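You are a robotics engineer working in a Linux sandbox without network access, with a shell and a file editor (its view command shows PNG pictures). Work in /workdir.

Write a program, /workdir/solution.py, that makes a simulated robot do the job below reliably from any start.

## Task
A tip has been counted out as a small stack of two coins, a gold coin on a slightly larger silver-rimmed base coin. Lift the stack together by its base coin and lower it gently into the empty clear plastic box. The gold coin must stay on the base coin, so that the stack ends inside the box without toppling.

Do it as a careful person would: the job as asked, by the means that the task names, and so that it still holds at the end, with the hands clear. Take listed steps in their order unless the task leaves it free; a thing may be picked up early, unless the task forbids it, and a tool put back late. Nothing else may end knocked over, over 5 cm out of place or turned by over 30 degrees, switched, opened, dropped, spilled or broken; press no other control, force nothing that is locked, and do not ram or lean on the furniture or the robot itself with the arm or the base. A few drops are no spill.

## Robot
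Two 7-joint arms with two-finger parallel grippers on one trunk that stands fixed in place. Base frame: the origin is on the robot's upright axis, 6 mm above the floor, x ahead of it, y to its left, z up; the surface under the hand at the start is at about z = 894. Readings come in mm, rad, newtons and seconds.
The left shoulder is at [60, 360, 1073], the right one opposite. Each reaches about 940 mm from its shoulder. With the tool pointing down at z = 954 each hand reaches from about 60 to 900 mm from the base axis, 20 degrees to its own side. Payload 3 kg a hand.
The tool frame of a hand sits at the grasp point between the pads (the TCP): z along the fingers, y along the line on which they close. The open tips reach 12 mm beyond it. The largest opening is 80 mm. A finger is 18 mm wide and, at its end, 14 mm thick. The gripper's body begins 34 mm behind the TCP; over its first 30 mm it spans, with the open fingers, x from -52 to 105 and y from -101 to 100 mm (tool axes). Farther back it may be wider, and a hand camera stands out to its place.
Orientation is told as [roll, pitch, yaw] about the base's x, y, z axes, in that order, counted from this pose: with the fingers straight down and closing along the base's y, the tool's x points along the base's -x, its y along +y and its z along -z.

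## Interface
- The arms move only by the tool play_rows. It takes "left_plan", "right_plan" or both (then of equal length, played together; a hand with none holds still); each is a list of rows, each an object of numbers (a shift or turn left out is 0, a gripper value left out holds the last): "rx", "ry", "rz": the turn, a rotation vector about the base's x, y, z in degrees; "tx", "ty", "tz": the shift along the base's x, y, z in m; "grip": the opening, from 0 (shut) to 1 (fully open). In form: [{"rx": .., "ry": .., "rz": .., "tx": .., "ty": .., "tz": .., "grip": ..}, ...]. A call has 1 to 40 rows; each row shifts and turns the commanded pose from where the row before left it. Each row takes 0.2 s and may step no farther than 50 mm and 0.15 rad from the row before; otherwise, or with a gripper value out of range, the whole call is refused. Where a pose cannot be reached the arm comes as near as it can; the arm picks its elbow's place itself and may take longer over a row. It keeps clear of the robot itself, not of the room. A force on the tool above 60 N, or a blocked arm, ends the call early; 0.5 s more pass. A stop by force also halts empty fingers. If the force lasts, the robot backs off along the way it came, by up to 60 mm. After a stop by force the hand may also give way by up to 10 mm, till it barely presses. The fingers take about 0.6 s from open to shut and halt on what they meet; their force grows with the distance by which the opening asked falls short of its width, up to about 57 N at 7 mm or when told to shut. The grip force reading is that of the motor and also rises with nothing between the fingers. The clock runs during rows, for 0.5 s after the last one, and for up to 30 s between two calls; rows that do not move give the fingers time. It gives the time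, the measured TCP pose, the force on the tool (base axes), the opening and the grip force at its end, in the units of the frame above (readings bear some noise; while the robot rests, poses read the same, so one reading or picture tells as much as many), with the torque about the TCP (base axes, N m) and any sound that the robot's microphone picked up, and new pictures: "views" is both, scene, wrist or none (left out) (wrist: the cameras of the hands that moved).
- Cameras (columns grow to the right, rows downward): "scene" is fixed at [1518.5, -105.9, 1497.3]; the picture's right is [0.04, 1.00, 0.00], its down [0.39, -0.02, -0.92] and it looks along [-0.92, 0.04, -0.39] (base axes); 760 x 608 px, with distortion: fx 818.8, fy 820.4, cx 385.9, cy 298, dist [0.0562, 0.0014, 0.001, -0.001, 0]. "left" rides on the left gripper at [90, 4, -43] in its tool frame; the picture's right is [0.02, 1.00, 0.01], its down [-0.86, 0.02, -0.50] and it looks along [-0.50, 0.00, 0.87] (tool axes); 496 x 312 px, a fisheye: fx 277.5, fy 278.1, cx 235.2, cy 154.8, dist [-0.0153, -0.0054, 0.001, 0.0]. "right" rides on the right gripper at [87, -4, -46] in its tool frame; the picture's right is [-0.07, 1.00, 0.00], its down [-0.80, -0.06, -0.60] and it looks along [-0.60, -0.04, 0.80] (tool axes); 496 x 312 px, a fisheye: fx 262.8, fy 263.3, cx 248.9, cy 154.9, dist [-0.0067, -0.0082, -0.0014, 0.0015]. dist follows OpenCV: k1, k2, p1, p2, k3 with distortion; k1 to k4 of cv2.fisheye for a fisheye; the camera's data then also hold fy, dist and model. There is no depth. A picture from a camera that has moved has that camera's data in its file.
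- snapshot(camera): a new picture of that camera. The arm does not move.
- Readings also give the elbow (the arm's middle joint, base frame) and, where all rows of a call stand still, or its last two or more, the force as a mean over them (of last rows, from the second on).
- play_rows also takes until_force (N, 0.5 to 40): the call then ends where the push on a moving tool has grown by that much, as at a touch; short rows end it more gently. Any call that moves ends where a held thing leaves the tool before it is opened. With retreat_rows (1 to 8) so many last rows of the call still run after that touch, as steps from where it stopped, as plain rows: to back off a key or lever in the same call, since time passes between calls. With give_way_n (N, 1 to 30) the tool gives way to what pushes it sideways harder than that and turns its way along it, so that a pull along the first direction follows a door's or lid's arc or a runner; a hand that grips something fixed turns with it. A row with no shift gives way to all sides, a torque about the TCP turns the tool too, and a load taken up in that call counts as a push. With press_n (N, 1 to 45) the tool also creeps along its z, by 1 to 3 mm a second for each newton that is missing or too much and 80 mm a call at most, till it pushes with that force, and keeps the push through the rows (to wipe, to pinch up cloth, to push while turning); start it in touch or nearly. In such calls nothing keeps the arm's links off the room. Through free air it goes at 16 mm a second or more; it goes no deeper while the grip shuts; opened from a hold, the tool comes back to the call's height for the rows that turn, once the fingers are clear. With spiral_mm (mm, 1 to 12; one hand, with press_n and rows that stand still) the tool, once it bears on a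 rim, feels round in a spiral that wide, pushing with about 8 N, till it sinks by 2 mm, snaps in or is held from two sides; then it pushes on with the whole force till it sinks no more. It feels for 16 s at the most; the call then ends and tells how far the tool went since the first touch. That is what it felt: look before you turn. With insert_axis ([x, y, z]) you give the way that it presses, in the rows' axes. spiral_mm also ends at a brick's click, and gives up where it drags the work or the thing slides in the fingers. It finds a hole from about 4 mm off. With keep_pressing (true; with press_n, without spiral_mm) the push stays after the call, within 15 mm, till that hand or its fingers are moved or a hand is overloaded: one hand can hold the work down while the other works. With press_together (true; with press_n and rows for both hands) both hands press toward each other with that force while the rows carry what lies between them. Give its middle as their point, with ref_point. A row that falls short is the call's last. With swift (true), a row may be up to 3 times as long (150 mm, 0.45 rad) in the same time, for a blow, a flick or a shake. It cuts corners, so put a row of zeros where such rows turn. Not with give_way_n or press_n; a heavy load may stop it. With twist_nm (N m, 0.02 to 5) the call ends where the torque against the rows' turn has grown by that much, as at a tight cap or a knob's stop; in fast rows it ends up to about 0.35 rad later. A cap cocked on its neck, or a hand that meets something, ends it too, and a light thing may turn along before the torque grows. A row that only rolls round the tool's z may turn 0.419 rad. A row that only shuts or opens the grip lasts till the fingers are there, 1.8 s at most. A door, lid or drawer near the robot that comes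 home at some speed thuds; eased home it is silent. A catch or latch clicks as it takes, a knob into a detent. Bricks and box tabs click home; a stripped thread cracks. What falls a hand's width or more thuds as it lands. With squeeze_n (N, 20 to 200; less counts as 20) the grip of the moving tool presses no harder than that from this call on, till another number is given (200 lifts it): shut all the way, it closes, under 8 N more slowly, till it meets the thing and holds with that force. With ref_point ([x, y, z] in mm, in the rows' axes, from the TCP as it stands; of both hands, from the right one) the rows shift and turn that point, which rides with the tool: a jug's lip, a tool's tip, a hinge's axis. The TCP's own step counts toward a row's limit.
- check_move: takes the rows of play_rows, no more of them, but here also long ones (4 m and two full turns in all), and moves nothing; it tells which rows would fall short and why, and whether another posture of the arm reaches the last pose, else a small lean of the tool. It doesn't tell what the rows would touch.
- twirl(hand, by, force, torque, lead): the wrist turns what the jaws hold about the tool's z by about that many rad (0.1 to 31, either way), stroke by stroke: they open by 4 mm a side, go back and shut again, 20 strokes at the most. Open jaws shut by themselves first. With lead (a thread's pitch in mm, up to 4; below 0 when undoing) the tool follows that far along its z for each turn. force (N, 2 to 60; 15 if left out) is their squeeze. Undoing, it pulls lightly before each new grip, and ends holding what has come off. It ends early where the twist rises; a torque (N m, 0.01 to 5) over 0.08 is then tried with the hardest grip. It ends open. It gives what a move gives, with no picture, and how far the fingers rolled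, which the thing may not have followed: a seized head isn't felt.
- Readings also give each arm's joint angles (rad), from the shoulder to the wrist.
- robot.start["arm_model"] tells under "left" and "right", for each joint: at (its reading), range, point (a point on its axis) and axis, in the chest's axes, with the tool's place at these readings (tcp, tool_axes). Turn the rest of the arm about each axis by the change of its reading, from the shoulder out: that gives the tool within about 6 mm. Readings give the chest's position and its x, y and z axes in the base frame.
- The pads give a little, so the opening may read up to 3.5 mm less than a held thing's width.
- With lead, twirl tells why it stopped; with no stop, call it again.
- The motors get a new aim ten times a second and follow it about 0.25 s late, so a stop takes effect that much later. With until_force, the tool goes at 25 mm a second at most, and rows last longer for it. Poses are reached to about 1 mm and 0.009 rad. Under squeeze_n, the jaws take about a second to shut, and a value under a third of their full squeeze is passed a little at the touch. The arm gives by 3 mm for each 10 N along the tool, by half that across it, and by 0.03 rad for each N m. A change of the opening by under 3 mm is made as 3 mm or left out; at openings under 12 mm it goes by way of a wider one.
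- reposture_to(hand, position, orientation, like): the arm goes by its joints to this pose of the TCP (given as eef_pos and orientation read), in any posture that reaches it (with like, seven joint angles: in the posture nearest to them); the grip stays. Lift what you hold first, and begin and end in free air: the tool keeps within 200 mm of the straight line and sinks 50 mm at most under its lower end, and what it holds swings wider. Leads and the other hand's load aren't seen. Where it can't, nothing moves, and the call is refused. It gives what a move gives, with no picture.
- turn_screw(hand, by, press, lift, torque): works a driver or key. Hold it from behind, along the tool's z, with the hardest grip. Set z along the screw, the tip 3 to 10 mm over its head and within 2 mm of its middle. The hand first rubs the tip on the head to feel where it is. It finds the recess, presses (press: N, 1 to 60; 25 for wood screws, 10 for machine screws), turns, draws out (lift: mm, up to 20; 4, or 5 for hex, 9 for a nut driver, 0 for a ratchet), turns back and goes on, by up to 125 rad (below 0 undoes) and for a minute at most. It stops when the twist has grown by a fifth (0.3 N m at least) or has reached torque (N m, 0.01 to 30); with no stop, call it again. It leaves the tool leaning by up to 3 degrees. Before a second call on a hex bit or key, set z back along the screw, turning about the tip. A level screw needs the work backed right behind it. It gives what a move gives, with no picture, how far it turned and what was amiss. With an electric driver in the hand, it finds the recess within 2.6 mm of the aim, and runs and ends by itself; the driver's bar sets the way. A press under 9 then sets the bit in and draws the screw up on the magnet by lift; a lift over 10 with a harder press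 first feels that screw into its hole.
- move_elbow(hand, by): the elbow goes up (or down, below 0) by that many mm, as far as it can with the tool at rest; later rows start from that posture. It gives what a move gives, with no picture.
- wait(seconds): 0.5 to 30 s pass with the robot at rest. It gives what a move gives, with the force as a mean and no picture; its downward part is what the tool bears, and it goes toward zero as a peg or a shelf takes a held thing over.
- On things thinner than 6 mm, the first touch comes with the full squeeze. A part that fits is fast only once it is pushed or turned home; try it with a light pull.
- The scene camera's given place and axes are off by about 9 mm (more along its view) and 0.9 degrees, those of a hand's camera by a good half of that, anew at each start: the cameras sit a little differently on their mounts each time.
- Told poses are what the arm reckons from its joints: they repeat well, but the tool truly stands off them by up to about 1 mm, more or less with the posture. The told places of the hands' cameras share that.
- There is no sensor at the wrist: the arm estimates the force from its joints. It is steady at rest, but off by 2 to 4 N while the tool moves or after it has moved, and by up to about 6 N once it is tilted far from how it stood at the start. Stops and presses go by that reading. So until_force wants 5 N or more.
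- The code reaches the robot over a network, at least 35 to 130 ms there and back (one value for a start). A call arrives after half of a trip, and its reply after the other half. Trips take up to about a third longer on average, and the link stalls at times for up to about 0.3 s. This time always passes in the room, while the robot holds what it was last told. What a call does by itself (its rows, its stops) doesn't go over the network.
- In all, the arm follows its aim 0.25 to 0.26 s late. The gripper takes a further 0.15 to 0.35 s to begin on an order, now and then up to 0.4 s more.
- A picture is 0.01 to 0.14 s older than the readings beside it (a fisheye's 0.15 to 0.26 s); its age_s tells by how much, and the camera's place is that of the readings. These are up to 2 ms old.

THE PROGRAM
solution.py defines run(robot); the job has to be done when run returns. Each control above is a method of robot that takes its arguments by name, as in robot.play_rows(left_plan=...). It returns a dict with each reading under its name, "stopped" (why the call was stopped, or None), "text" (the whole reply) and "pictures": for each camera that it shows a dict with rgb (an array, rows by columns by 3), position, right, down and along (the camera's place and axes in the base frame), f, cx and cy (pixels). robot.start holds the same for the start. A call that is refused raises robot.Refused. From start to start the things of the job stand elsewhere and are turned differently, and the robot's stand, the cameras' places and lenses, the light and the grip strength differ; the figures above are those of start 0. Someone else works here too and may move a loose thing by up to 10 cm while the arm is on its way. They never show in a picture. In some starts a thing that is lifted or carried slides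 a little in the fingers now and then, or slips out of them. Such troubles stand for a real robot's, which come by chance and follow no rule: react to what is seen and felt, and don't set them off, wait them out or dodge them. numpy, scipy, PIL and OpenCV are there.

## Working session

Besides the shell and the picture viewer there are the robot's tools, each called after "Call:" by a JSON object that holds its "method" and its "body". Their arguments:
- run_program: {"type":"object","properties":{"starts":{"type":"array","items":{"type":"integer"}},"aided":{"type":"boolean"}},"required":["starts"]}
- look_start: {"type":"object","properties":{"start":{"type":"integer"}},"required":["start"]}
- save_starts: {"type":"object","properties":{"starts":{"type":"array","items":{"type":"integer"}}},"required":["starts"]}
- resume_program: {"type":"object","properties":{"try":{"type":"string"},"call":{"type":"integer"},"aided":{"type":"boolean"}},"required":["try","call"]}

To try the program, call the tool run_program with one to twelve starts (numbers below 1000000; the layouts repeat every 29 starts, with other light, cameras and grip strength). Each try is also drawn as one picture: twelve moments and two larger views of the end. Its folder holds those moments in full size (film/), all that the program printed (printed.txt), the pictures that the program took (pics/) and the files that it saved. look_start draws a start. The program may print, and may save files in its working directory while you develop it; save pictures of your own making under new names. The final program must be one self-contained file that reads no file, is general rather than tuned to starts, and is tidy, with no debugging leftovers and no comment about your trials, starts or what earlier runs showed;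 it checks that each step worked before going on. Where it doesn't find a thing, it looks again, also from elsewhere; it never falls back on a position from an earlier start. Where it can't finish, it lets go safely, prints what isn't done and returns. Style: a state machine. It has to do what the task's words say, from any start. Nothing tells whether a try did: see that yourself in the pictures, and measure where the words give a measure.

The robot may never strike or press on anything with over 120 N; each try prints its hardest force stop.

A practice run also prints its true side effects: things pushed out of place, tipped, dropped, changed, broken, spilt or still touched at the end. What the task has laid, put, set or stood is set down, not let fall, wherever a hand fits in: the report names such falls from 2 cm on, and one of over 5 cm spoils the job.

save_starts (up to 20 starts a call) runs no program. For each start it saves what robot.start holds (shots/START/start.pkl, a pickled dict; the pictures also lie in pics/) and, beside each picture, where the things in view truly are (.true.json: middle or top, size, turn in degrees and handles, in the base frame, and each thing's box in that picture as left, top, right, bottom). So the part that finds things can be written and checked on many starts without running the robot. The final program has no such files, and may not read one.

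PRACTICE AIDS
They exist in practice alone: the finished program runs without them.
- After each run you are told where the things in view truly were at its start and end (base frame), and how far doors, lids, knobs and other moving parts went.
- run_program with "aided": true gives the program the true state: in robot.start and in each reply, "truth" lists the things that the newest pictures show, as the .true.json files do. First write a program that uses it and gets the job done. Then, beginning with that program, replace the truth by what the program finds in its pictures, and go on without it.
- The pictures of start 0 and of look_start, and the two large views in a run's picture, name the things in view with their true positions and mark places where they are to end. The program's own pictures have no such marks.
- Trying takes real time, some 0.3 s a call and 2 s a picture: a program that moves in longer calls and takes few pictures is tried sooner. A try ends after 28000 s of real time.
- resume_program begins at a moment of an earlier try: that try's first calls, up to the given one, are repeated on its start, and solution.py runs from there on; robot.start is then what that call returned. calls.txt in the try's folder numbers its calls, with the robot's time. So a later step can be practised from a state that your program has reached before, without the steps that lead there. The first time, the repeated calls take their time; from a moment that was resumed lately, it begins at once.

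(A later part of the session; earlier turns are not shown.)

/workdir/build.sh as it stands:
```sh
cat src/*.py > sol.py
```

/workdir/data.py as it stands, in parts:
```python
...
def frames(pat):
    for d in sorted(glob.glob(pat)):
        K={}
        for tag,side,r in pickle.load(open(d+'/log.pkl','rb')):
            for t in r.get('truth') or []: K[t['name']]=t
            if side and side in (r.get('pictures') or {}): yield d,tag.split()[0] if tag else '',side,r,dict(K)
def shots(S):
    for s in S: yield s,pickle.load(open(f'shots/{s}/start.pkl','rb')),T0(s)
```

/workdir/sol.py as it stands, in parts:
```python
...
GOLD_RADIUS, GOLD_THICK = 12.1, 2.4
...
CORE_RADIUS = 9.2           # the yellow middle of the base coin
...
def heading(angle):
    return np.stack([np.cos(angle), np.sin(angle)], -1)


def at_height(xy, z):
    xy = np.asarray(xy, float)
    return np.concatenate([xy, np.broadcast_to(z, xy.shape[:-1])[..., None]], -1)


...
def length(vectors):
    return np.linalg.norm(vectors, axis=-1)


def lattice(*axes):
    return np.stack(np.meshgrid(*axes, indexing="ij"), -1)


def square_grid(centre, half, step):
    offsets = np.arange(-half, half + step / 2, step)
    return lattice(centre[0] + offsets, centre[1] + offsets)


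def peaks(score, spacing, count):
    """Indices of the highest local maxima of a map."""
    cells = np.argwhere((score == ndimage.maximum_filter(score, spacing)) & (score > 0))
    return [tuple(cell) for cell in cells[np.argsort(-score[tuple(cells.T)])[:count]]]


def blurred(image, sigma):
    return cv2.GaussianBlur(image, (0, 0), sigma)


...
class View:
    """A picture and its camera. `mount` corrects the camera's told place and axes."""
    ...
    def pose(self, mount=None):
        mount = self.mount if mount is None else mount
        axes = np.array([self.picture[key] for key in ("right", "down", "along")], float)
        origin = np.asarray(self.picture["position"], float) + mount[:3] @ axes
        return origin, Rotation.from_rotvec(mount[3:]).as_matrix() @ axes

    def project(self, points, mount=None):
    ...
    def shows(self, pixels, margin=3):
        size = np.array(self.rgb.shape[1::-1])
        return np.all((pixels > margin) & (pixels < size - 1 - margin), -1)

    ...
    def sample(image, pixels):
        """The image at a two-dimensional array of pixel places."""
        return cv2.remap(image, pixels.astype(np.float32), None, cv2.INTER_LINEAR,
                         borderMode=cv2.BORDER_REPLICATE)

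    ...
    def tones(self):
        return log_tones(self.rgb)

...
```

View /workdir/v/m.png

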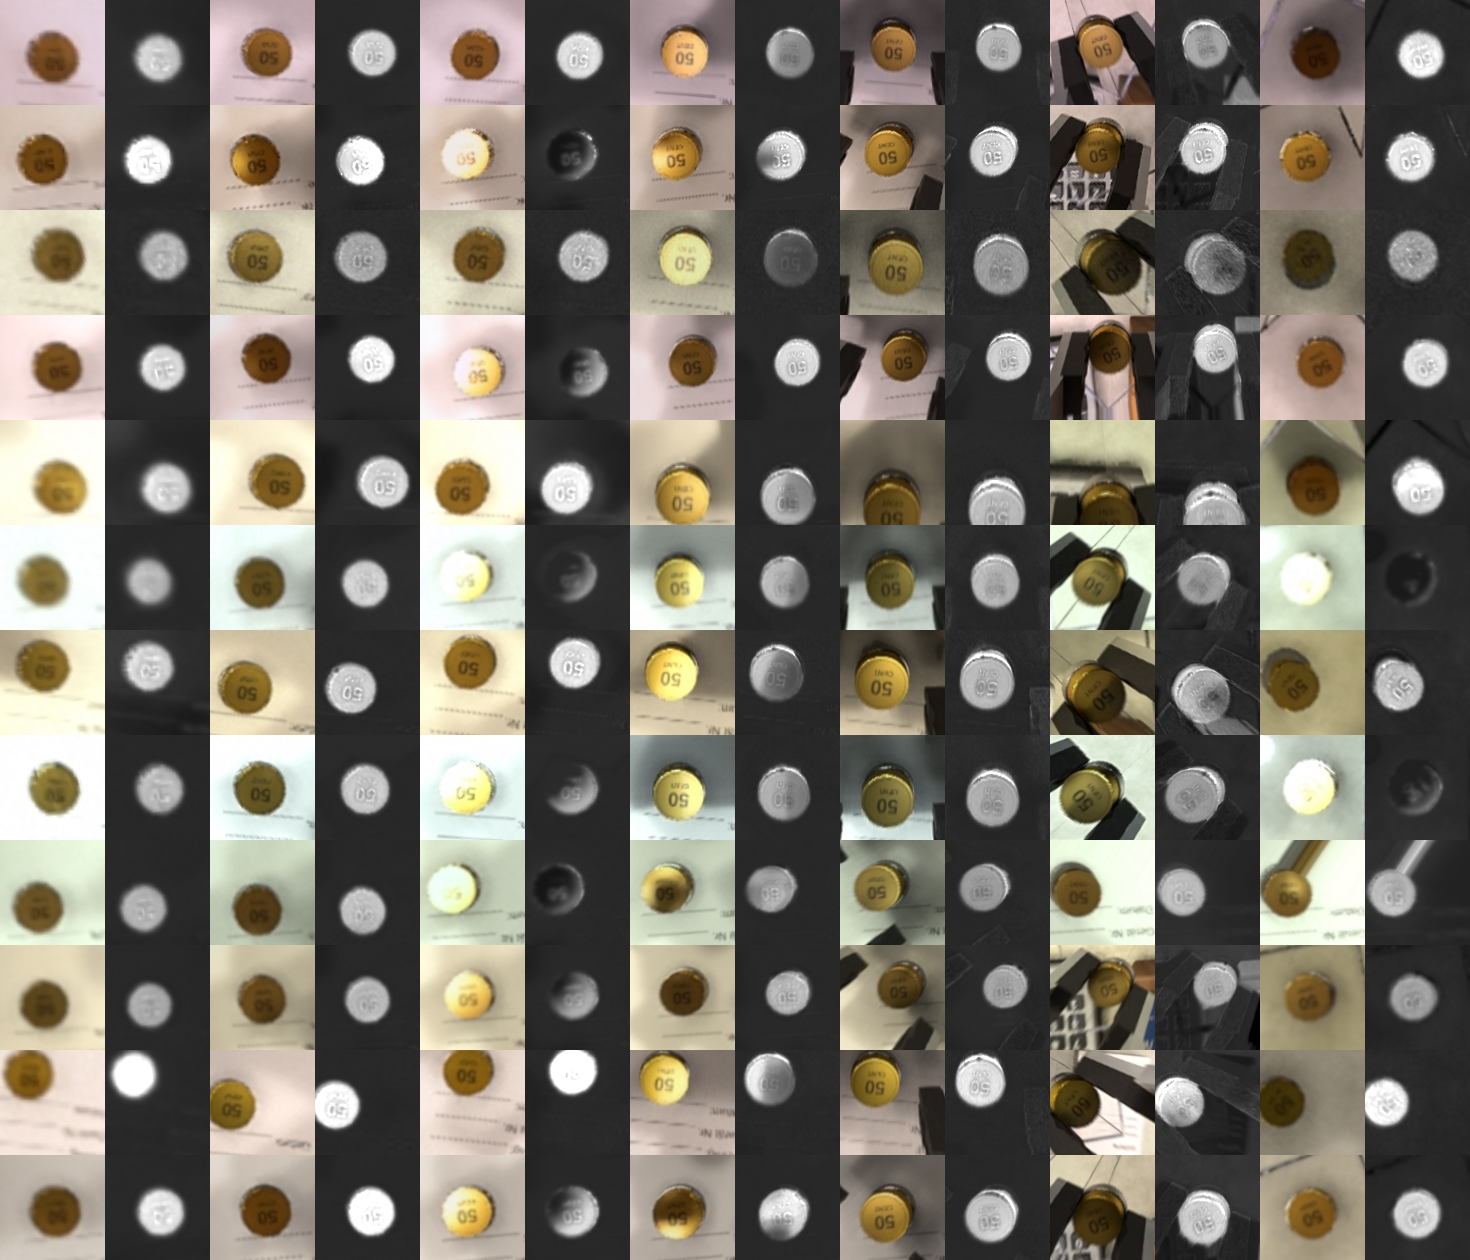

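```bash
cd /workdir; cat > src/d_coin.py <<'E'


# --------------------------------------------------------- finding the coins

@dataclass
class Disc:
    """A round yellow patch: the gold coin, or the middle of the base coin."""
    view: View
    place: np.ndarray
    radius: float
    roundness: float        # the share of the outline that lies on the circle
    level: float            # the yellowness at the outline
    contrast: float
    glare: bool

    @property
    def xy(self):
        return self.place[:2]

    @property
    def is_gold(self):
        return self.radius > (GOLD_RADIUS + CORE_RADIUS) / 2


def fit_circle(points, tolerance):
    """Centre, radius and share of points of the circle that most of an outline lies on."""
    def through(chosen):
        a, b, c = np.linalg.lstsq(at_height(2 * chosen, 1.0), (chosen ** 2).sum(1), rcond=None)[0]
        return np.array([a, b]), np.sqrt(max(c + a * a + b * b, 0))

    def near(centre, radius):
        return np.abs(length(points - centre) - radius) < tolerance

    count = len(points)
    triples = [(n + gap * np.arange(3)) % count
               for gap in (count // 3, count // 5) for n in range(0, count, 2)]
    inliers = max((near(*through(points[triple])) for triple in triples), key=np.sum)
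    centre, radius = through(points[inliers])
    return centre, radius, near(centre, radius).mean()


def measure_disc(view, xy, z):
    """The round yellow patch about this place, or None."""
    origin = view.pose()[0]
    slant = (xy - origin[:2]) / (origin[2] - z)
    pixel_size = length(at_height(xy, z) - origin) / view.picture["f"]
    spokes = heading(np.arange(48) * np.pi / 24)
    radii = np.arange(0, 22, 0.2)
    for _ in range(3):
        pixels = view.project(at_height(xy + spokes[:, None] * radii[:, None], z))
        if not view.shows(pixels[:, radii < GOLD_RADIUS], 1).all():
            return None
        brightness, yellow, _ = np.moveaxis(view.sample(view.tones, pixels), -1, 0)
        inside, around = yellow[:, radii < 8], np.median(yellow[:, radii > 17])
        contrast = np.median(inside) - around
        if contrast < 0.12:
            return None
        level = around + contrast / 2
        beyond = (yellow < level) & (radii > 6)
        beyond[:, -1] = True
        reach = radii[beyond.argmax(1)] - np.abs(spokes @ slant) * GOLD_THICK / 2
        shift, radius, roundness = fit_circle(spokes * reach[:, None], 0.4 + 0.4 * pixel_size)
        if not 7 < radius < 15.5:
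            return None
        xy = xy + shift
    on_light_ground = np.median(brightness[:, radii > 17]) > np.percentile(view.tones[..., 0], 75) - 1.0
    if roundness < 0.5 or not on_light_ground:
        return None
    glare = np.percentile(yellow[:, radii < radius - 2.5], 3) < around + 0.6 * contrast
    return Disc(view, at_height(xy, z), radius, roundness, level, contrast, glare)


def disc_kernel(radius, size, offset=(0, 0)):
    return (length(lattice(*[np.arange(-size, size + 1)] * 2) - offset) <= radius).astype(np.float32)


def find_discs(view, centre, half, z):
    """The coin-sized yellow discs within `half` of `centre`, the roundest first."""
    step = 1.5
    grid = square_grid(centre, half + 20, step)
    pixels = view.project(at_height(grid, z))
    yellow = view.sample(view.tones, pixels)[..., 1]
    kernel = disc_kernel(8 / step, 6)
    soft = blurred(yellow, 1.5)
    ring = [np.roll(soft, np.round(spoke * 18 / step).astype(int), (0, 1))
            for spoke in heading(np.arange(12) * np.pi / 6)]
    score = cv2.filter2D(yellow, -1, kernel / kernel.sum()) - np.sort(ring, 0)[-4] - 0.1
    score *= view.shows(pixels) & (np.abs(grid - centre).max(-1) <= half)
    discs = []
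    for cell in peaks(score, 9, 25):
        disc = measure_disc(view, grid[cell], z)
        if disc and all(length(disc.xy - other.xy) > 8 for other in discs):
            discs.append(disc)
    return sorted(discs, key=lambda disc: -disc.roundness)


def base_beneath(gold):
    """The base coin's place where its yellow middle shows from under the gold coin, else None."""
    step = 0.5
    grid = square_grid(gold.xy, 36, step)
    yellow = gold.view.sample(gold.view.tones, gold.view.project(at_height(grid, gold.place[2])))
    away = length(grid - gold.xy)
    votes = np.where(yellow[..., 1] > gold.level, 1.0, -1.0) * (away > gold.radius + 1.2)
    area = cv2.filter2D(votes, -1, disc_kernel(CORE_RADIUS / step, 20)) * step ** 2 * (away < 25)
    return grid[np.unravel_index(area.argmax(), area.shape)] if area.max() > 12 else None


def calibrate(discs, z, z_spread):
    """The coin's place, the camera's mount error and the misfit of each of the sightings."""
    pixels = [disc.view.project(disc.place) for disc in discs]
    sizes = [length(d.place - d.view.pose()[0]) / d.view.picture["f"] for d in discs]
    mount_spread = np.r_[[6.0] * 3, [0.012] * 3]

    def misfits(guess):
        return np.array([(disc.view.project(guess[:3], guess[3:]) - pixel) * size
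                         for disc, pixel, size in zip(discs, pixels, sizes)])

    def residuals(guess):
        return np.r_[misfits(guess).ravel() / 0.4, guess[3:] / mount_spread, (guess[2] - z) / z_spread]

    fit = least_squares(residuals, np.r_[discs[-1].place, discs[-1].view.mount],
                        x_scale=np.r_[5, 5, 5, mount_spread]).x
    return fit[:3], fit[3:], length(misfits(fit))
E
cat > t_coin.py <<'E'
from sol import *; from data import *; import time,collections
np.set_printoptions(precision=1,suppress=True,linewidth=200)
f=lambda d:'%.1f/%.0f%s'%(d.radius,d.roundness*100,'g'*int(d.glare))
t=time.time()
for s,d,K in shots(range(40)):
    o=[]
    for c in('left','right','scene'):
        ds=find_discs(View(d['pictures'][c]),np.array([650,0]),350,908)
        o.append(' '.join(('' if length(x.xy-K['two euro coin']['centre'][:2])<(90 if c=='scene' else 45) else 'X')+f(x) for x in ds))
    print(s,'|'.join(o),end='\n' if s%2 else '      ')
print((time.time()-t)/120)
D=collections.defaultdict(list);M={}
for d,tag,side,r,K in frames('runs/005*'):
    if tag[:4] in('surv','coin'):
        c=np.array(K['fifty cent coin']['centre']); ds=find_discs(View(r['pictures'][side]),c[:2],60,908)
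        D[d].append((ds[0] if ds else None,c))
for d,v in D.items():
    ds=[x for x,_ in v if x and not x.glare]; c=v[0][1]
    p,m,e=calibrate(ds[:-1],908,8); p2,m2,e2=calibrate(ds,c[2],.5); M[d]=m2
    print(d[9:],' '.join(f(x) if x else '-' for x,_ in v),p-c,(p2-c)[:2],m2[:3],np.degrees(m2[3:]),'%.1f'%e2.max())
pickle.dump(M,open('mounts.pkl','wb'))
E
sh build.sh; python t_coin.py
```

```text
0 10.3/100 X9.4/88|9.5/98 X10.6/77 X10.9/69 X13.0/65|10.6/100      1 11.1/100 X10.9/73 X11.6/67 X9.1/56|10.5/96 X11.3/77 X9.1/58|11.5/100 X7.2/67 X12.8/52g X8.5/52g
2 10.3/100 X9.9/92 X13.4/69 X13.2/67|10.4/98 X11.3/77|      3 10.8/100|10.8/96 X11.3/73g X12.1/65|11.8/100
4 10.7/100 X11.2/88 X8.0/58|10.4/100 X11.4/88g|11.3/100      5 9.8/100 X10.8/100 X13.8/52|8.9/98 X11.3/83g X12.2/67|11.0/100 X14.6/56g X14.4/54g
6 11.4/100 X11.3/77g X8.6/56 X7.5/56g|10.0/100 X11.5/75 X13.4/62 X9.2/60|11.8/100      7 10.2/100 X9.5/77 X10.4/65 X11.7/62 X15.1/56g|9.2/100 X10.3/92|12.6/69g
8 10.0/100 X14.1/69 X12.4/65 X11.5/62 X9.4/50|8.9/100 X10.1/75 X13.2/67|      9 10.4/100 X12.2/69|10.7/98 X11.3/73g|11.9/100
10 11.4/100 X10.8/77|9.6/100 X11.9/73 X9.7/58 X12.3/50g|11.1/100      11 10.1/100 X9.9/96 X12.6/67 X15.2/58|9.3/100 X10.5/73 X12.6/65|
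12 11.2/100 X11.8/69|9.7/94 X13.2/69 X13.8/56|11.4/100      13 10.5/100 X10.1/92 X8.0/65 X10.9/56|9.9/100 X10.8/83|11.8/77g
14 11.2/100 X10.9/81|9.4/100 X11.3/79g X14.3/77g X12.2/65|11.0/100 X9.5/54      15 10.1/100 X9.0/75 X11.2/65|9.6/100 X15.2/75 X11.4/71|11.3/100
16 11.9/100 X12.0/81g X14.0/58g|8.7/100 X10.4/73|11.4/100 X8.4/60 X13.3/54g      17 10.2/100 X9.5/83 X13.2/67|8.4/100 X10.5/94 X12.2/67|10.0/90 X9.1/67 X11.8/65 X10.6/62
18 10.1/77 X8.7/77 X11.6/62|10.1/100 X11.3/75 X13.3/65 X9.4/62|11.4/92g X8.8/56      19 10.8/100 X9.7/88 X10.0/65 X11.7/60|9.8/100 X10.5/79g X7.5/62|11.2/100
20 9.8/100 X9.6/96 X14.2/67|8.9/100 X10.5/75 X13.3/67|11.5/100      21 10.8/100 X10.9/79|9.2/100 X11.1/75g X13.0/67 X14.0/54g|11.6/98
22 10.3/100 X9.4/79 X7.8/58|9.1/94 X12.9/54|10.9/100      23 10.8/100 X10.6/79|11.1/98 X11.1/73g|
24 10.9/100 X10.9/90 X10.2/67g|X10.9/79 9.0/73g X12.8/65|10.8/100 X15.0/52g X10.9/52g X7.1/50g      25 9.7/100|9.6/100 X11.7/69g|10.8/100 X8.3/50
26 10.5/100 X9.6/75 X10.3/65|9.3/100 X7.3/62 X10.3/60|11.3/100      27 10.7/100 X10.2/75 X13.4/56g X14.3/54|8.8/100 X10.5/77 X12.7/67|11.6/100
28 11.0/100 X9.3/73 X14.6/54g X12.7/50g|9.8/100 X10.9/75|11.8/100      29 11.0/100 X11.4/69 X7.6/54|8.4/98 X10.9/79 X8.9/56g|11.1/100
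30 11.3/94 X10.6/77 X12.4/62 X13.0/52|10.4/100 X11.2/75|11.7/100      31 11.4/100 X11.2/75 X13.8/65|10.4/98 X11.5/75g X15.0/73g X14.6/58g|12.2/96 X10.4/52 X12.1/50g
32 10.8/100 X10.6/73 X11.3/65 X7.5/62|10.0/98 X11.6/73|11.4/100      33 10.6/100 X10.6/92|8.4/100 X10.0/100 X11.3/67 X10.5/65|11.8/100 X10.1/54 X12.5/50g
34 11.5/100 X11.9/69|8.9/100 X10.5/77 X12.0/71 X13.5/65|11.6/98 X14.7/52g X9.3/52      35 |10.6/96 X11.3/73g X13.5/62|12.2/100
36 11.2/100 X7.4/67 X9.6/62 X11.9/60 X10.4/56g|9.1/100 X10.3/77 X12.8/67 X12.5/65 X10.5/62 X10.8/60|11.7/98      37 10.3/100|8.3/100 X10.2/69 X12.5/65|11.3/98 X7.1/60 X9.4/56 X8.8/50g X9.2/50
38 10.4/100 X9.1/83 X13.9/65|8.7/100 X10.5/79|11.9/100      39 10.0/100 X10.1/81|9.1/96 X11.4/75 X13.7/50g|11.3/100
0.11598416765530904
start0 10.7/100 10.8/100 10.8/100 10.6/98 11.1/100 10.0/94 [ 0.3  1.1 -1.1] [0.3 1.1] [ 0.1  0.1 -6.7] [-0.   0.3  0.4] 0.2
start1 11.3/100 11.6/100 - 11.6/100 11.7/88g 11.6/88 [ 1.  -1.7 -2.2] [ 1.  -1.8] [ 2.6  0.6 -4.3] [-0.   0.2 -0. ] 0.1
start12 11.7/100 13.0/100 12.6/100 12.9/100 14.8/88 15.2/98 [0.2 0.3 0.6] [0.2 0.3] [-1.6  3.6  9.2] [-0.2 -0.3  0.3] 0.4
start13 11.1/100 11.4/100 12.6/56g 11.5/100 11.6/100 11.8/98 [ 0.2 -0.4 -6.7] [ 0.2 -0.4] [-3.8  3.  -5.9] [-0.3  0.2  0.2] 0.1
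start14 12.0/100 12.9/100 12.9/100 13.1/98 14.4/92 - [-0.3 -0.3  2. ] [-0.2 -0.2] [-0.2 -6.6  6. ] [-0.5 -0.2 -0.2] 0.4
start17 10.4/100 11.0/100 - 11.3/100 11.5/100 11.4/100 [ 1.2 -0.4 -0.6] [ 1.  -0.3] [ 0.5 -1.1 -2. ] [ 0.1 -0.4 -0.2] 0.2
start25 11.6/100 12.1/98 12.1/100 12.1/98 13.4/90g 13.3/94 [0.1 1.5 2.2] [0.1 1.4] [5.4 3.5 9.6] [ 0.4 -0.6  0.1] 0.1
start4 11.5/100 12.2/100 13.2/56g 12.3/100 13.5/98 14.1/94 [ 0.5 -1.4  1.1] [ 0.6 -1.5] [ 0.9 -1.5  4.3] [0.1 0.4 0.1] 0.2
start5 11.2/100 11.4/100 - 13.5/54g 11.9/81 12.2/100 [ 0.4  0.5 -3.3] [0.4 0.4] [ 6.4 -3.  -6.1] [-0.4 -0.2  0.1] 0.1
start7 10.7/100 11.0/100 11.4/65g 11.1/100 10.7/98 10.7/100 [-0.7  0.3 -7.5] [-0.7  0.4] [ -0.7   1.1 -10.9] [-0.3 -0.4 -0.2] 0.1
start8 10.7/100 11.8/100 11.6/100 11.5/96 13.0/98 12.7/92 [-0.3 -0.7 -1. ] [-0.3 -0.7] [6.7 8.4 6.9] [ 0.6 -0.8 -0. ] 0.1
start9 11.5/100 12.0/100 12.8/67g 12.4/100 12.5/83g 13.8/92 [ 0.2  0.1 -1.7] [0.1 0.1] [ 0.1 -2.4  1.4] [0.  0.1 0.2] 0.2
```

```bash
cd /workdir && ls && cat build.sh && for f in src/*.py; do echo "#### $f"; cat $f; done
```

```text
build.sh
collect.py
data.py
dropbody.py
drops.py
droptest.py
lib0.py
mont.py
mounts.pkl
pics
runs
shots
sol.py
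solution.py
src
start0
t_box.py
t_coin.py
t_v.py
tr.py
trc.py
v
cat src/*.py > sol.py
#### src/a_head.py
"""Lift a stack of two coins by its base coin and lower it into the clear box.

Lengths are in mm and angles in rad, in the robot's base frame.
"""
from dataclasses import dataclass, replace
from functools import cached_property

import cv2
import numpy as np
from scipy import ndimage
from scipy.optimize import least_squares
from scipy.spatial.transform import Rotation

# The things of the job.
COUNTER_Z = 900.0           # first guess only; measured by sight and by touch
GOLD_RADIUS, GOLD_THICK = 12.1, 2.4
BASE_RADIUS, BASE_THICK = 12.9, 2.2
CORE_RADIUS = 9.2           # the yellow middle of the base coin
PAD_THICK = 6.0
BOX_HALF, BOX_HEIGHT, BOX_FLOOR = 45.0, 88.0, 3.0
SLOT_HALF, SILL_HEIGHT = 20.0, 12.0
#### src/b_view.py


# ------------------------------------------------------------------ geometry

def heading(angle):
    return np.stack([np.cos(angle), np.sin(angle)], -1)


def at_height(xy, z):
    xy = np.asarray(xy, float)
    return np.concatenate([xy, np.broadcast_to(z, xy.shape[:-1])[..., None]], -1)


def turned(xy, angle):
    c, s = np.cos(angle), np.sin(angle)
    xy = np.asarray(xy, float)
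    return np.stack([c * xy[..., 0] - s * xy[..., 1], s * xy[..., 0] + c * xy[..., 1]], -1)


def wrapped(angle, period):
    return (angle + period / 2) % period - period / 2


def length(vectors):
    return np.linalg.norm(vectors, axis=-1)


def lattice(*axes):
    return np.stack(np.meshgrid(*axes, indexing="ij"), -1)


def square_grid(centre, half, step):
    offsets = np.arange(-half, half + step / 2, step)
    return lattice(centre[0] + offsets, centre[1] + offsets)


def peaks(score, spacing, count):
    """Indices of the highest local maxima of a map."""
    cells = np.argwhere((score == ndimage.maximum_filter(score, spacing)) & (score > 0))
    return [tuple(cell) for cell in cells[np.argsort(-score[tuple(cells.T)])[:count]]]


def blurred(image, sigma):
    return cv2.GaussianBlur(image, (0, 0), sigma)


# ------------------------------------------------------------------- cameras

LINE_TURNS = 16


def log_tones(rgb):
    """Brightness, yellowness and redness, on a log scale so that a shadow keeps the colour."""
    r, g, b = np.moveaxis(np.log(rgb.astype(np.float32) + 12), -1, 0)
    return np.stack([(r + g + b) / 3, (r + g) / 2 - b, r - g], -1)


class View:
    """A picture and its camera. `mount` corrects the camera's told place and axes."""

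    def __init__(self, picture, mount=None):
        self.picture = picture
        self.mount = np.zeros(6) if mount is None else mount
        self.rgb = np.asarray(picture["rgb"], np.float32)

    def pose(self, mount=None):
        mount = self.mount if mount is None else mount
        axes = np.array([self.picture[key] for key in ("right", "down", "along")], float)
        origin = np.asarray(self.picture["position"], float) + mount[:3] @ axes
        return origin, Rotation.from_rotvec(mount[3:]).as_matrix() @ axes

    def project(self, points, mount=None):
        p = self.picture
        origin, axes = self.pose(mount)
        x, y, z = np.moveaxis((points - origin) @ axes.T, -1, 0)
        k = np.r_[p.get("dist", []), np.zeros(5)]
        if p.get("model") == "fisheye":
            r = np.hypot(x, y) + 1e-9
            angle = np.minimum(np.arctan2(r, z), 1.6)
            a2 = angle * angle
            gain = angle * (1 + a2 * (k[0] + a2 * (k[1] + a2 * (k[2] + a2 * k[3])))) / r
            u, v = x * gain, y * gain
        else:
            x, y = (np.clip(w / np.maximum(z, 1.0), -2, 2) for w in (x, y))
            r2 = x * x + y * y
            gain = 1 + r2 * (k[0] + r2 * (k[1] + r2 * k[4]))
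            u = x * gain + 2 * k[2] * x * y + k[3] * (r2 + 2 * x * x)
            v = y * gain + 2 * k[3] * x * y + k[2] * (r2 + 2 * y * y)
        return np.stack([p["cx"] + p["f"] * u, p["cy"] + p.get("fy", p["f"]) * v], -1)

    def shows(self, pixels, margin=3):
        size = np.array(self.rgb.shape[1::-1])
        return np.all((pixels > margin) & (pixels < size - 1 - margin), -1)

    @staticmethod
    def sample(image, pixels):
        """The image at a two-dimensional array of pixel places."""
        return cv2.remap(image, pixels.astype(np.float32), None, cv2.INTER_LINEAR,
                         borderMode=cv2.BORDER_REPLICATE)

    @cached_property
    def tones(self):
        return log_tones(self.rgb)

    @cached_property
    def line_maps(self):
        """Thin dark or bluish lines on a plain ground: one map per direction, stacked."""
        smooth = blurred(self.rgb, 0.7)
        ground = log_tones(cv2.medianBlur(smooth.round().astype(np.uint8), 11))
        detail = log_tones(smooth) - ground
        signal = -detail[..., 0] - 2.0 * detail[..., 1]
        signal = np.maximum(signal, np.maximum(-2.5 * detail[..., 1], 0.5 * detail[..., 0]))
        lit = ground[..., 0] > np.percentile(ground[..., 0], 75) - 1.2
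        noise = 1.5 * np.median(np.abs(detail[..., 0] + 2.0 * detail[..., 1])[lit])
        lines = np.clip((signal - noise) / (0.03 + 2 * noise), 0, 1) * lit
        busy = blurred(np.minimum(np.abs(detail[..., 0]), 0.15), 5)
        plain = 1 / (1 + (np.maximum(busy - noise, 0) / 0.035) ** 4)
        offsets = lattice(*[np.arange(-12, 13)] * 2)[..., ::-1]
        maps = []
        for turn in range(LINE_TURNS):
            along, across = np.moveaxis(turned(offsets, -turn * np.pi / LINE_TURNS), -1, 0)
            core, flank = (np.exp(-along ** 2 / 32 - across ** 2 / (2 * w * w)) for w in (0.8, 5))
            kernel = core / core.sum() - 1.3 * flank / flank.sum()
            maps.append(2 * cv2.filter2D(lines, -1, kernel) * plain)
        return np.vstack(maps).astype(np.float32)

    def line_strength(self, pixels, directions):
        """How much the picture looks like a thin line along the given pixel directions."""
        angle = np.arctan2(directions[..., 1], directions[..., 0])
        stacked = pixels.copy()
        stacked[..., 1] += np.round(angle * LINE_TURNS / np.pi) % LINE_TURNS * len(self.rgb)
        return self.sample(self.line_maps, stacked) * self.shows(pixels)
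#### src/c_box.py


# ------------------------------------------------------- finding the clear box

@dataclass
class Box:
    xy: np.ndarray
    yaw: float              # the way that the slotted wall faces
    foot: float
    score: float = 0.0

    @property
    def rim(self):
        return self.foot + BOX_HEIGHT

    def distance(self, xy):
        """Distance from the outside of the walls, negative within them."""
        beyond = np.abs(turned(xy - self.xy, -self.yaw)) - (BOX_HALF + 1)
        return length(np.maximum(beyond, 0)) + np.minimum(beyond.max(-1), 0)


def box_wireframe():
    """Points on the cut edges of the clear walls, their directions, and their edge numbers."""
    a, s, top, sill = BOX_HALF, SLOT_HALF, BOX_HEIGHT, SILL_HEIGHT
    edges = [((-a, -a, top), (-a, a, top)), ((a, -a, sill), (a, a, sill))]
    for side in (-1, 1):
        y, slot = side * a, side * s
        edges += [((-a, y, top), (a, y, top)), ((a, y, top), (a, slot, top)),
                  ((a, y, sill), (a, y, top)), ((a, slot, sill), (a, slot, top))]
    points, directions, numbers = [], [], []
    for number, (first, last) in enumerate(np.array(edges)):
        span = length(last - first)
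        count = int(span / (4 if first[2] == top else 9))
        points += [first + (last - first) * (n + 0.5) / count for n in range(count)]
        directions += [(last - first) / span] * count
        numbers += [number] * count
    return np.array(points), np.array(directions), np.array(numbers)


WIRE_POINTS, WIRE_DIRECTIONS, WIRE_EDGES = box_wireframe()


def box_scores(views, poses):
    """How well the wireframe lies on lines in the views, for rows of (x, y, yaw, foot)."""
    def placed(points):
        xy = turned(points[None, :, :2], poses[:, 2:3]) + poses[:, None, :2]
        return at_height(xy, points[:, 2] + poses[:, 3:4])

    points, ahead = placed(WIRE_POINTS), placed(WIRE_POINTS + WIRE_DIRECTIONS)
    total = 0
    for view in views:
        pixels = view.project(points)
        total = total + view.line_strength(pixels, view.project(ahead) - pixels).mean(1)
    return total / len(views)


def refine_box(views, box, step=2.0, free_height=False):
    """Climb to the best wireframe pose near the given one."""
    pose = np.r_[box.xy, box.yaw, box.foot]
    near = np.arange(-2, 3)
    moves = lattice(near, near, near / 50, [-2, 0, 2] if free_height else [0]).reshape(-1, 4)
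    sight = at_height(box.xy, box.rim) - views[0].pose()[0]
    moves[:, :2] += moves[:, 3:] * sight[:2] / min(sight[2], -50)
    while step > 0.4:
        scores = box_scores(views, pose + moves * step)
        pose = pose + moves[scores.argmax()] * step
        step *= 0.6
    return Box(pose[:2], pose[2], pose[3], scores.max())


def rim_candidates(view, centre, half, rim, count):
    """Places and turns at which four lines at the rim's height make up the box's square."""
    step, turns = 1.5, 22
    grid = square_grid(centre, half + 66, step)
    pixels = view.project(at_height(grid, rim))
    down, across = np.gradient(pixels, axis=(0, 1))
    size = 2 * int(66 / step) + 1
    sides = []
    for angle in np.arange(2 * turns) * np.pi / (2 * turns):
        strength = view.line_strength(pixels, down * np.cos(angle) + across * np.sin(angle))
        kernel = np.zeros((size, size), np.float32)
        line = np.linspace(-BOX_HALF, BOX_HALF, 120)[:, None] * heading(angle) / step
        np.add.at(kernel, tuple(np.round(line + size // 2).astype(int).T), 1 / 120)
        lines = cv2.filter2D(strength.astype(np.float32), -1, kernel)
        lines = np.sqrt(np.maximum(cv2.dilate(lines, np.ones((3, 3))), 0))
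        offset = np.round(heading(angle + np.pi / 2) * BOX_HALF / step).astype(int)
        sides.append(np.roll(lines, offset, (0, 1)) * np.roll(lines, -offset, (0, 1)))
    squares = np.array(sides[:turns]) * np.array(sides[turns:])
    best = squares.max(0) * (np.abs(grid - centre).max(-1) <= half)
    return [(grid[cell], squares[:, cell[0], cell[1]].argmax() * np.pi / (2 * turns))
            for cell in peaks(best, 9, count)]


def find_boxes(view, centre, half, foot, free_height=False, count=5):
    """What might be the box within `half` of `centre`, the likeliest first."""
    boxes = []
    near = np.arange(-2, 3)
    moves = lattice(1.5 * near, 1.5 * near, (np.arange(4)[:, None] * np.pi / 2 + near[1:4] / 40).ravel(),
                    [0]).reshape(-1, 4)
    for xy, yaw in rim_candidates(view, centre, half, foot + BOX_HEIGHT, count):
        poses = np.r_[xy, yaw, foot] + moves
        x, y, yaw, _ = poses[box_scores([view], poses).argmax()]
        boxes.append(refine_box([view], Box(np.array([x, y]), yaw, foot), free_height=free_height))
    return sorted(boxes, key=lambda box: -box.score)
#### src/d_coin.py


# --------------------------------------------------------- finding the coins

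@dataclass
class Disc:
    """A round yellow patch: the gold coin, or the middle of the base coin."""
    view: View
    place: np.ndarray
    radius: float
    roundness: float        # the share of the outline that lies on the circle
    level: float            # the yellowness at the outline
    contrast: float
    glare: bool

    @property
    def xy(self):
        return self.place[:2]

    @property
    def is_gold(self):
        return self.radius > (GOLD_RADIUS + CORE_RADIUS) / 2


def fit_circle(points, tolerance):
    """Centre, radius and share of points of the circle that most of an outline lies on."""
    def through(chosen):
        a, b, c = np.linalg.lstsq(at_height(2 * chosen, 1.0), (chosen ** 2).sum(1), rcond=None)[0]
        return np.array([a, b]), np.sqrt(max(c + a * a + b * b, 0))

    def near(centre, radius):
        return np.abs(length(points - centre) - radius) < tolerance

    count = len(points)
    triples = [(n + gap * np.arange(3)) % count
               for gap in (count // 3, count // 5) for n in range(0, count, 2)]
    inliers = max((near(*through(points[triple])) for triple in triples), key=np.sum)
    centre, radius = through(points[inliers])
    return centre, radius, near(centre, radius).mean()


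def measure_disc(view, xy, z):
    """The round yellow patch about this place, or None."""
    origin = view.pose()[0]
    slant = (xy - origin[:2]) / (origin[2] - z)
    pixel_size = length(at_height(xy, z) - origin) / view.picture["f"]
    spokes = heading(np.arange(48) * np.pi / 24)
    radii = np.arange(0, 22, 0.2)
    for _ in range(3):
        pixels = view.project(at_height(xy + spokes[:, None] * radii[:, None], z))
        if not view.shows(pixels[:, radii < GOLD_RADIUS], 1).all():
            return None
        brightness, yellow, _ = np.moveaxis(view.sample(view.tones, pixels), -1, 0)
        inside, around = yellow[:, radii < 8], np.median(yellow[:, radii > 17])
        contrast = np.median(inside) - around
        if contrast < 0.12:
            return None
        level = around + contrast / 2
        beyond = (yellow < level) & (radii > 6)
        beyond[:, -1] = True
        reach = radii[beyond.argmax(1)] - np.abs(spokes @ slant) * GOLD_THICK / 2
        shift, radius, roundness = fit_circle(spokes * reach[:, None], 0.4 + 0.4 * pixel_size)
        if not 7 < radius < 15.5:
            return None
        xy = xy + shift
    on_light_ground = np.median(brightness[:, radii > 17]) > np.percentile(view.tones[..., 0], 75) - 1.0
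    if roundness < 0.5 or not on_light_ground:
        return None
    glare = np.percentile(yellow[:, radii < radius - 2.5], 3) < around + 0.6 * contrast
    return Disc(view, at_height(xy, z), radius, roundness, level, contrast, glare)


def disc_kernel(radius, size, offset=(0, 0)):
    return (length(lattice(*[np.arange(-size, size + 1)] * 2) - offset) <= radius).astype(np.float32)


def find_discs(view, centre, half, z):
    """The coin-sized yellow discs within `half` of `centre`, the roundest first."""
    step = 1.5
    grid = square_grid(centre, half + 20, step)
    pixels = view.project(at_height(grid, z))
    yellow = view.sample(view.tones, pixels)[..., 1]
    kernel = disc_kernel(8 / step, 6)
    soft = blurred(yellow, 1.5)
    ring = [np.roll(soft, np.round(spoke * 18 / step).astype(int), (0, 1))
            for spoke in heading(np.arange(12) * np.pi / 6)]
    score = cv2.filter2D(yellow, -1, kernel / kernel.sum()) - np.sort(ring, 0)[-4] - 0.1
    score *= view.shows(pixels) & (np.abs(grid - centre).max(-1) <= half)
    discs = []
    for cell in peaks(score, 9, 25):
        disc = measure_disc(view, grid[cell], z)
        if disc and all(length(disc.xy - other.xy) > 8 for other in discs):
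            discs.append(disc)
    return sorted(discs, key=lambda disc: -disc.roundness)


def base_beneath(gold):
    """The base coin's place where its yellow middle shows from under the gold coin, else None."""
    step = 0.5
    grid = square_grid(gold.xy, 36, step)
    yellow = gold.view.sample(gold.view.tones, gold.view.project(at_height(grid, gold.place[2])))
    away = length(grid - gold.xy)
    votes = np.where(yellow[..., 1] > gold.level, 1.0, -1.0) * (away > gold.radius + 1.2)
    area = cv2.filter2D(votes, -1, disc_kernel(CORE_RADIUS / step, 20)) * step ** 2 * (away < 25)
    return grid[np.unravel_index(area.argmax(), area.shape)] if area.max() > 12 else None


def calibrate(discs, z, z_spread):
    """The coin's place, the camera's mount error and the misfit of each of the sightings."""
    pixels = [disc.view.project(disc.place) for disc in discs]
    sizes = [length(d.place - d.view.pose()[0]) / d.view.picture["f"] for d in discs]
    mount_spread = np.r_[[6.0] * 3, [0.012] * 3]

    def misfits(guess):
        return np.array([(disc.view.project(guess[:3], guess[3:]) - pixel) * size
                         for disc, pixel, size in zip(discs, pixels, sizes)])

    def residuals(guess):
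        return np.r_[misfits(guess).ravel() / 0.4, guess[3:] / mount_spread, (guess[2] - z) / z_spread]

    fit = least_squares(residuals, np.r_[discs[-1].place, discs[-1].view.mount],
                        x_scale=np.r_[5, 5, 5, mount_spread]).x
    return fit[:3], fit[3:], length(misfits(fit))
```

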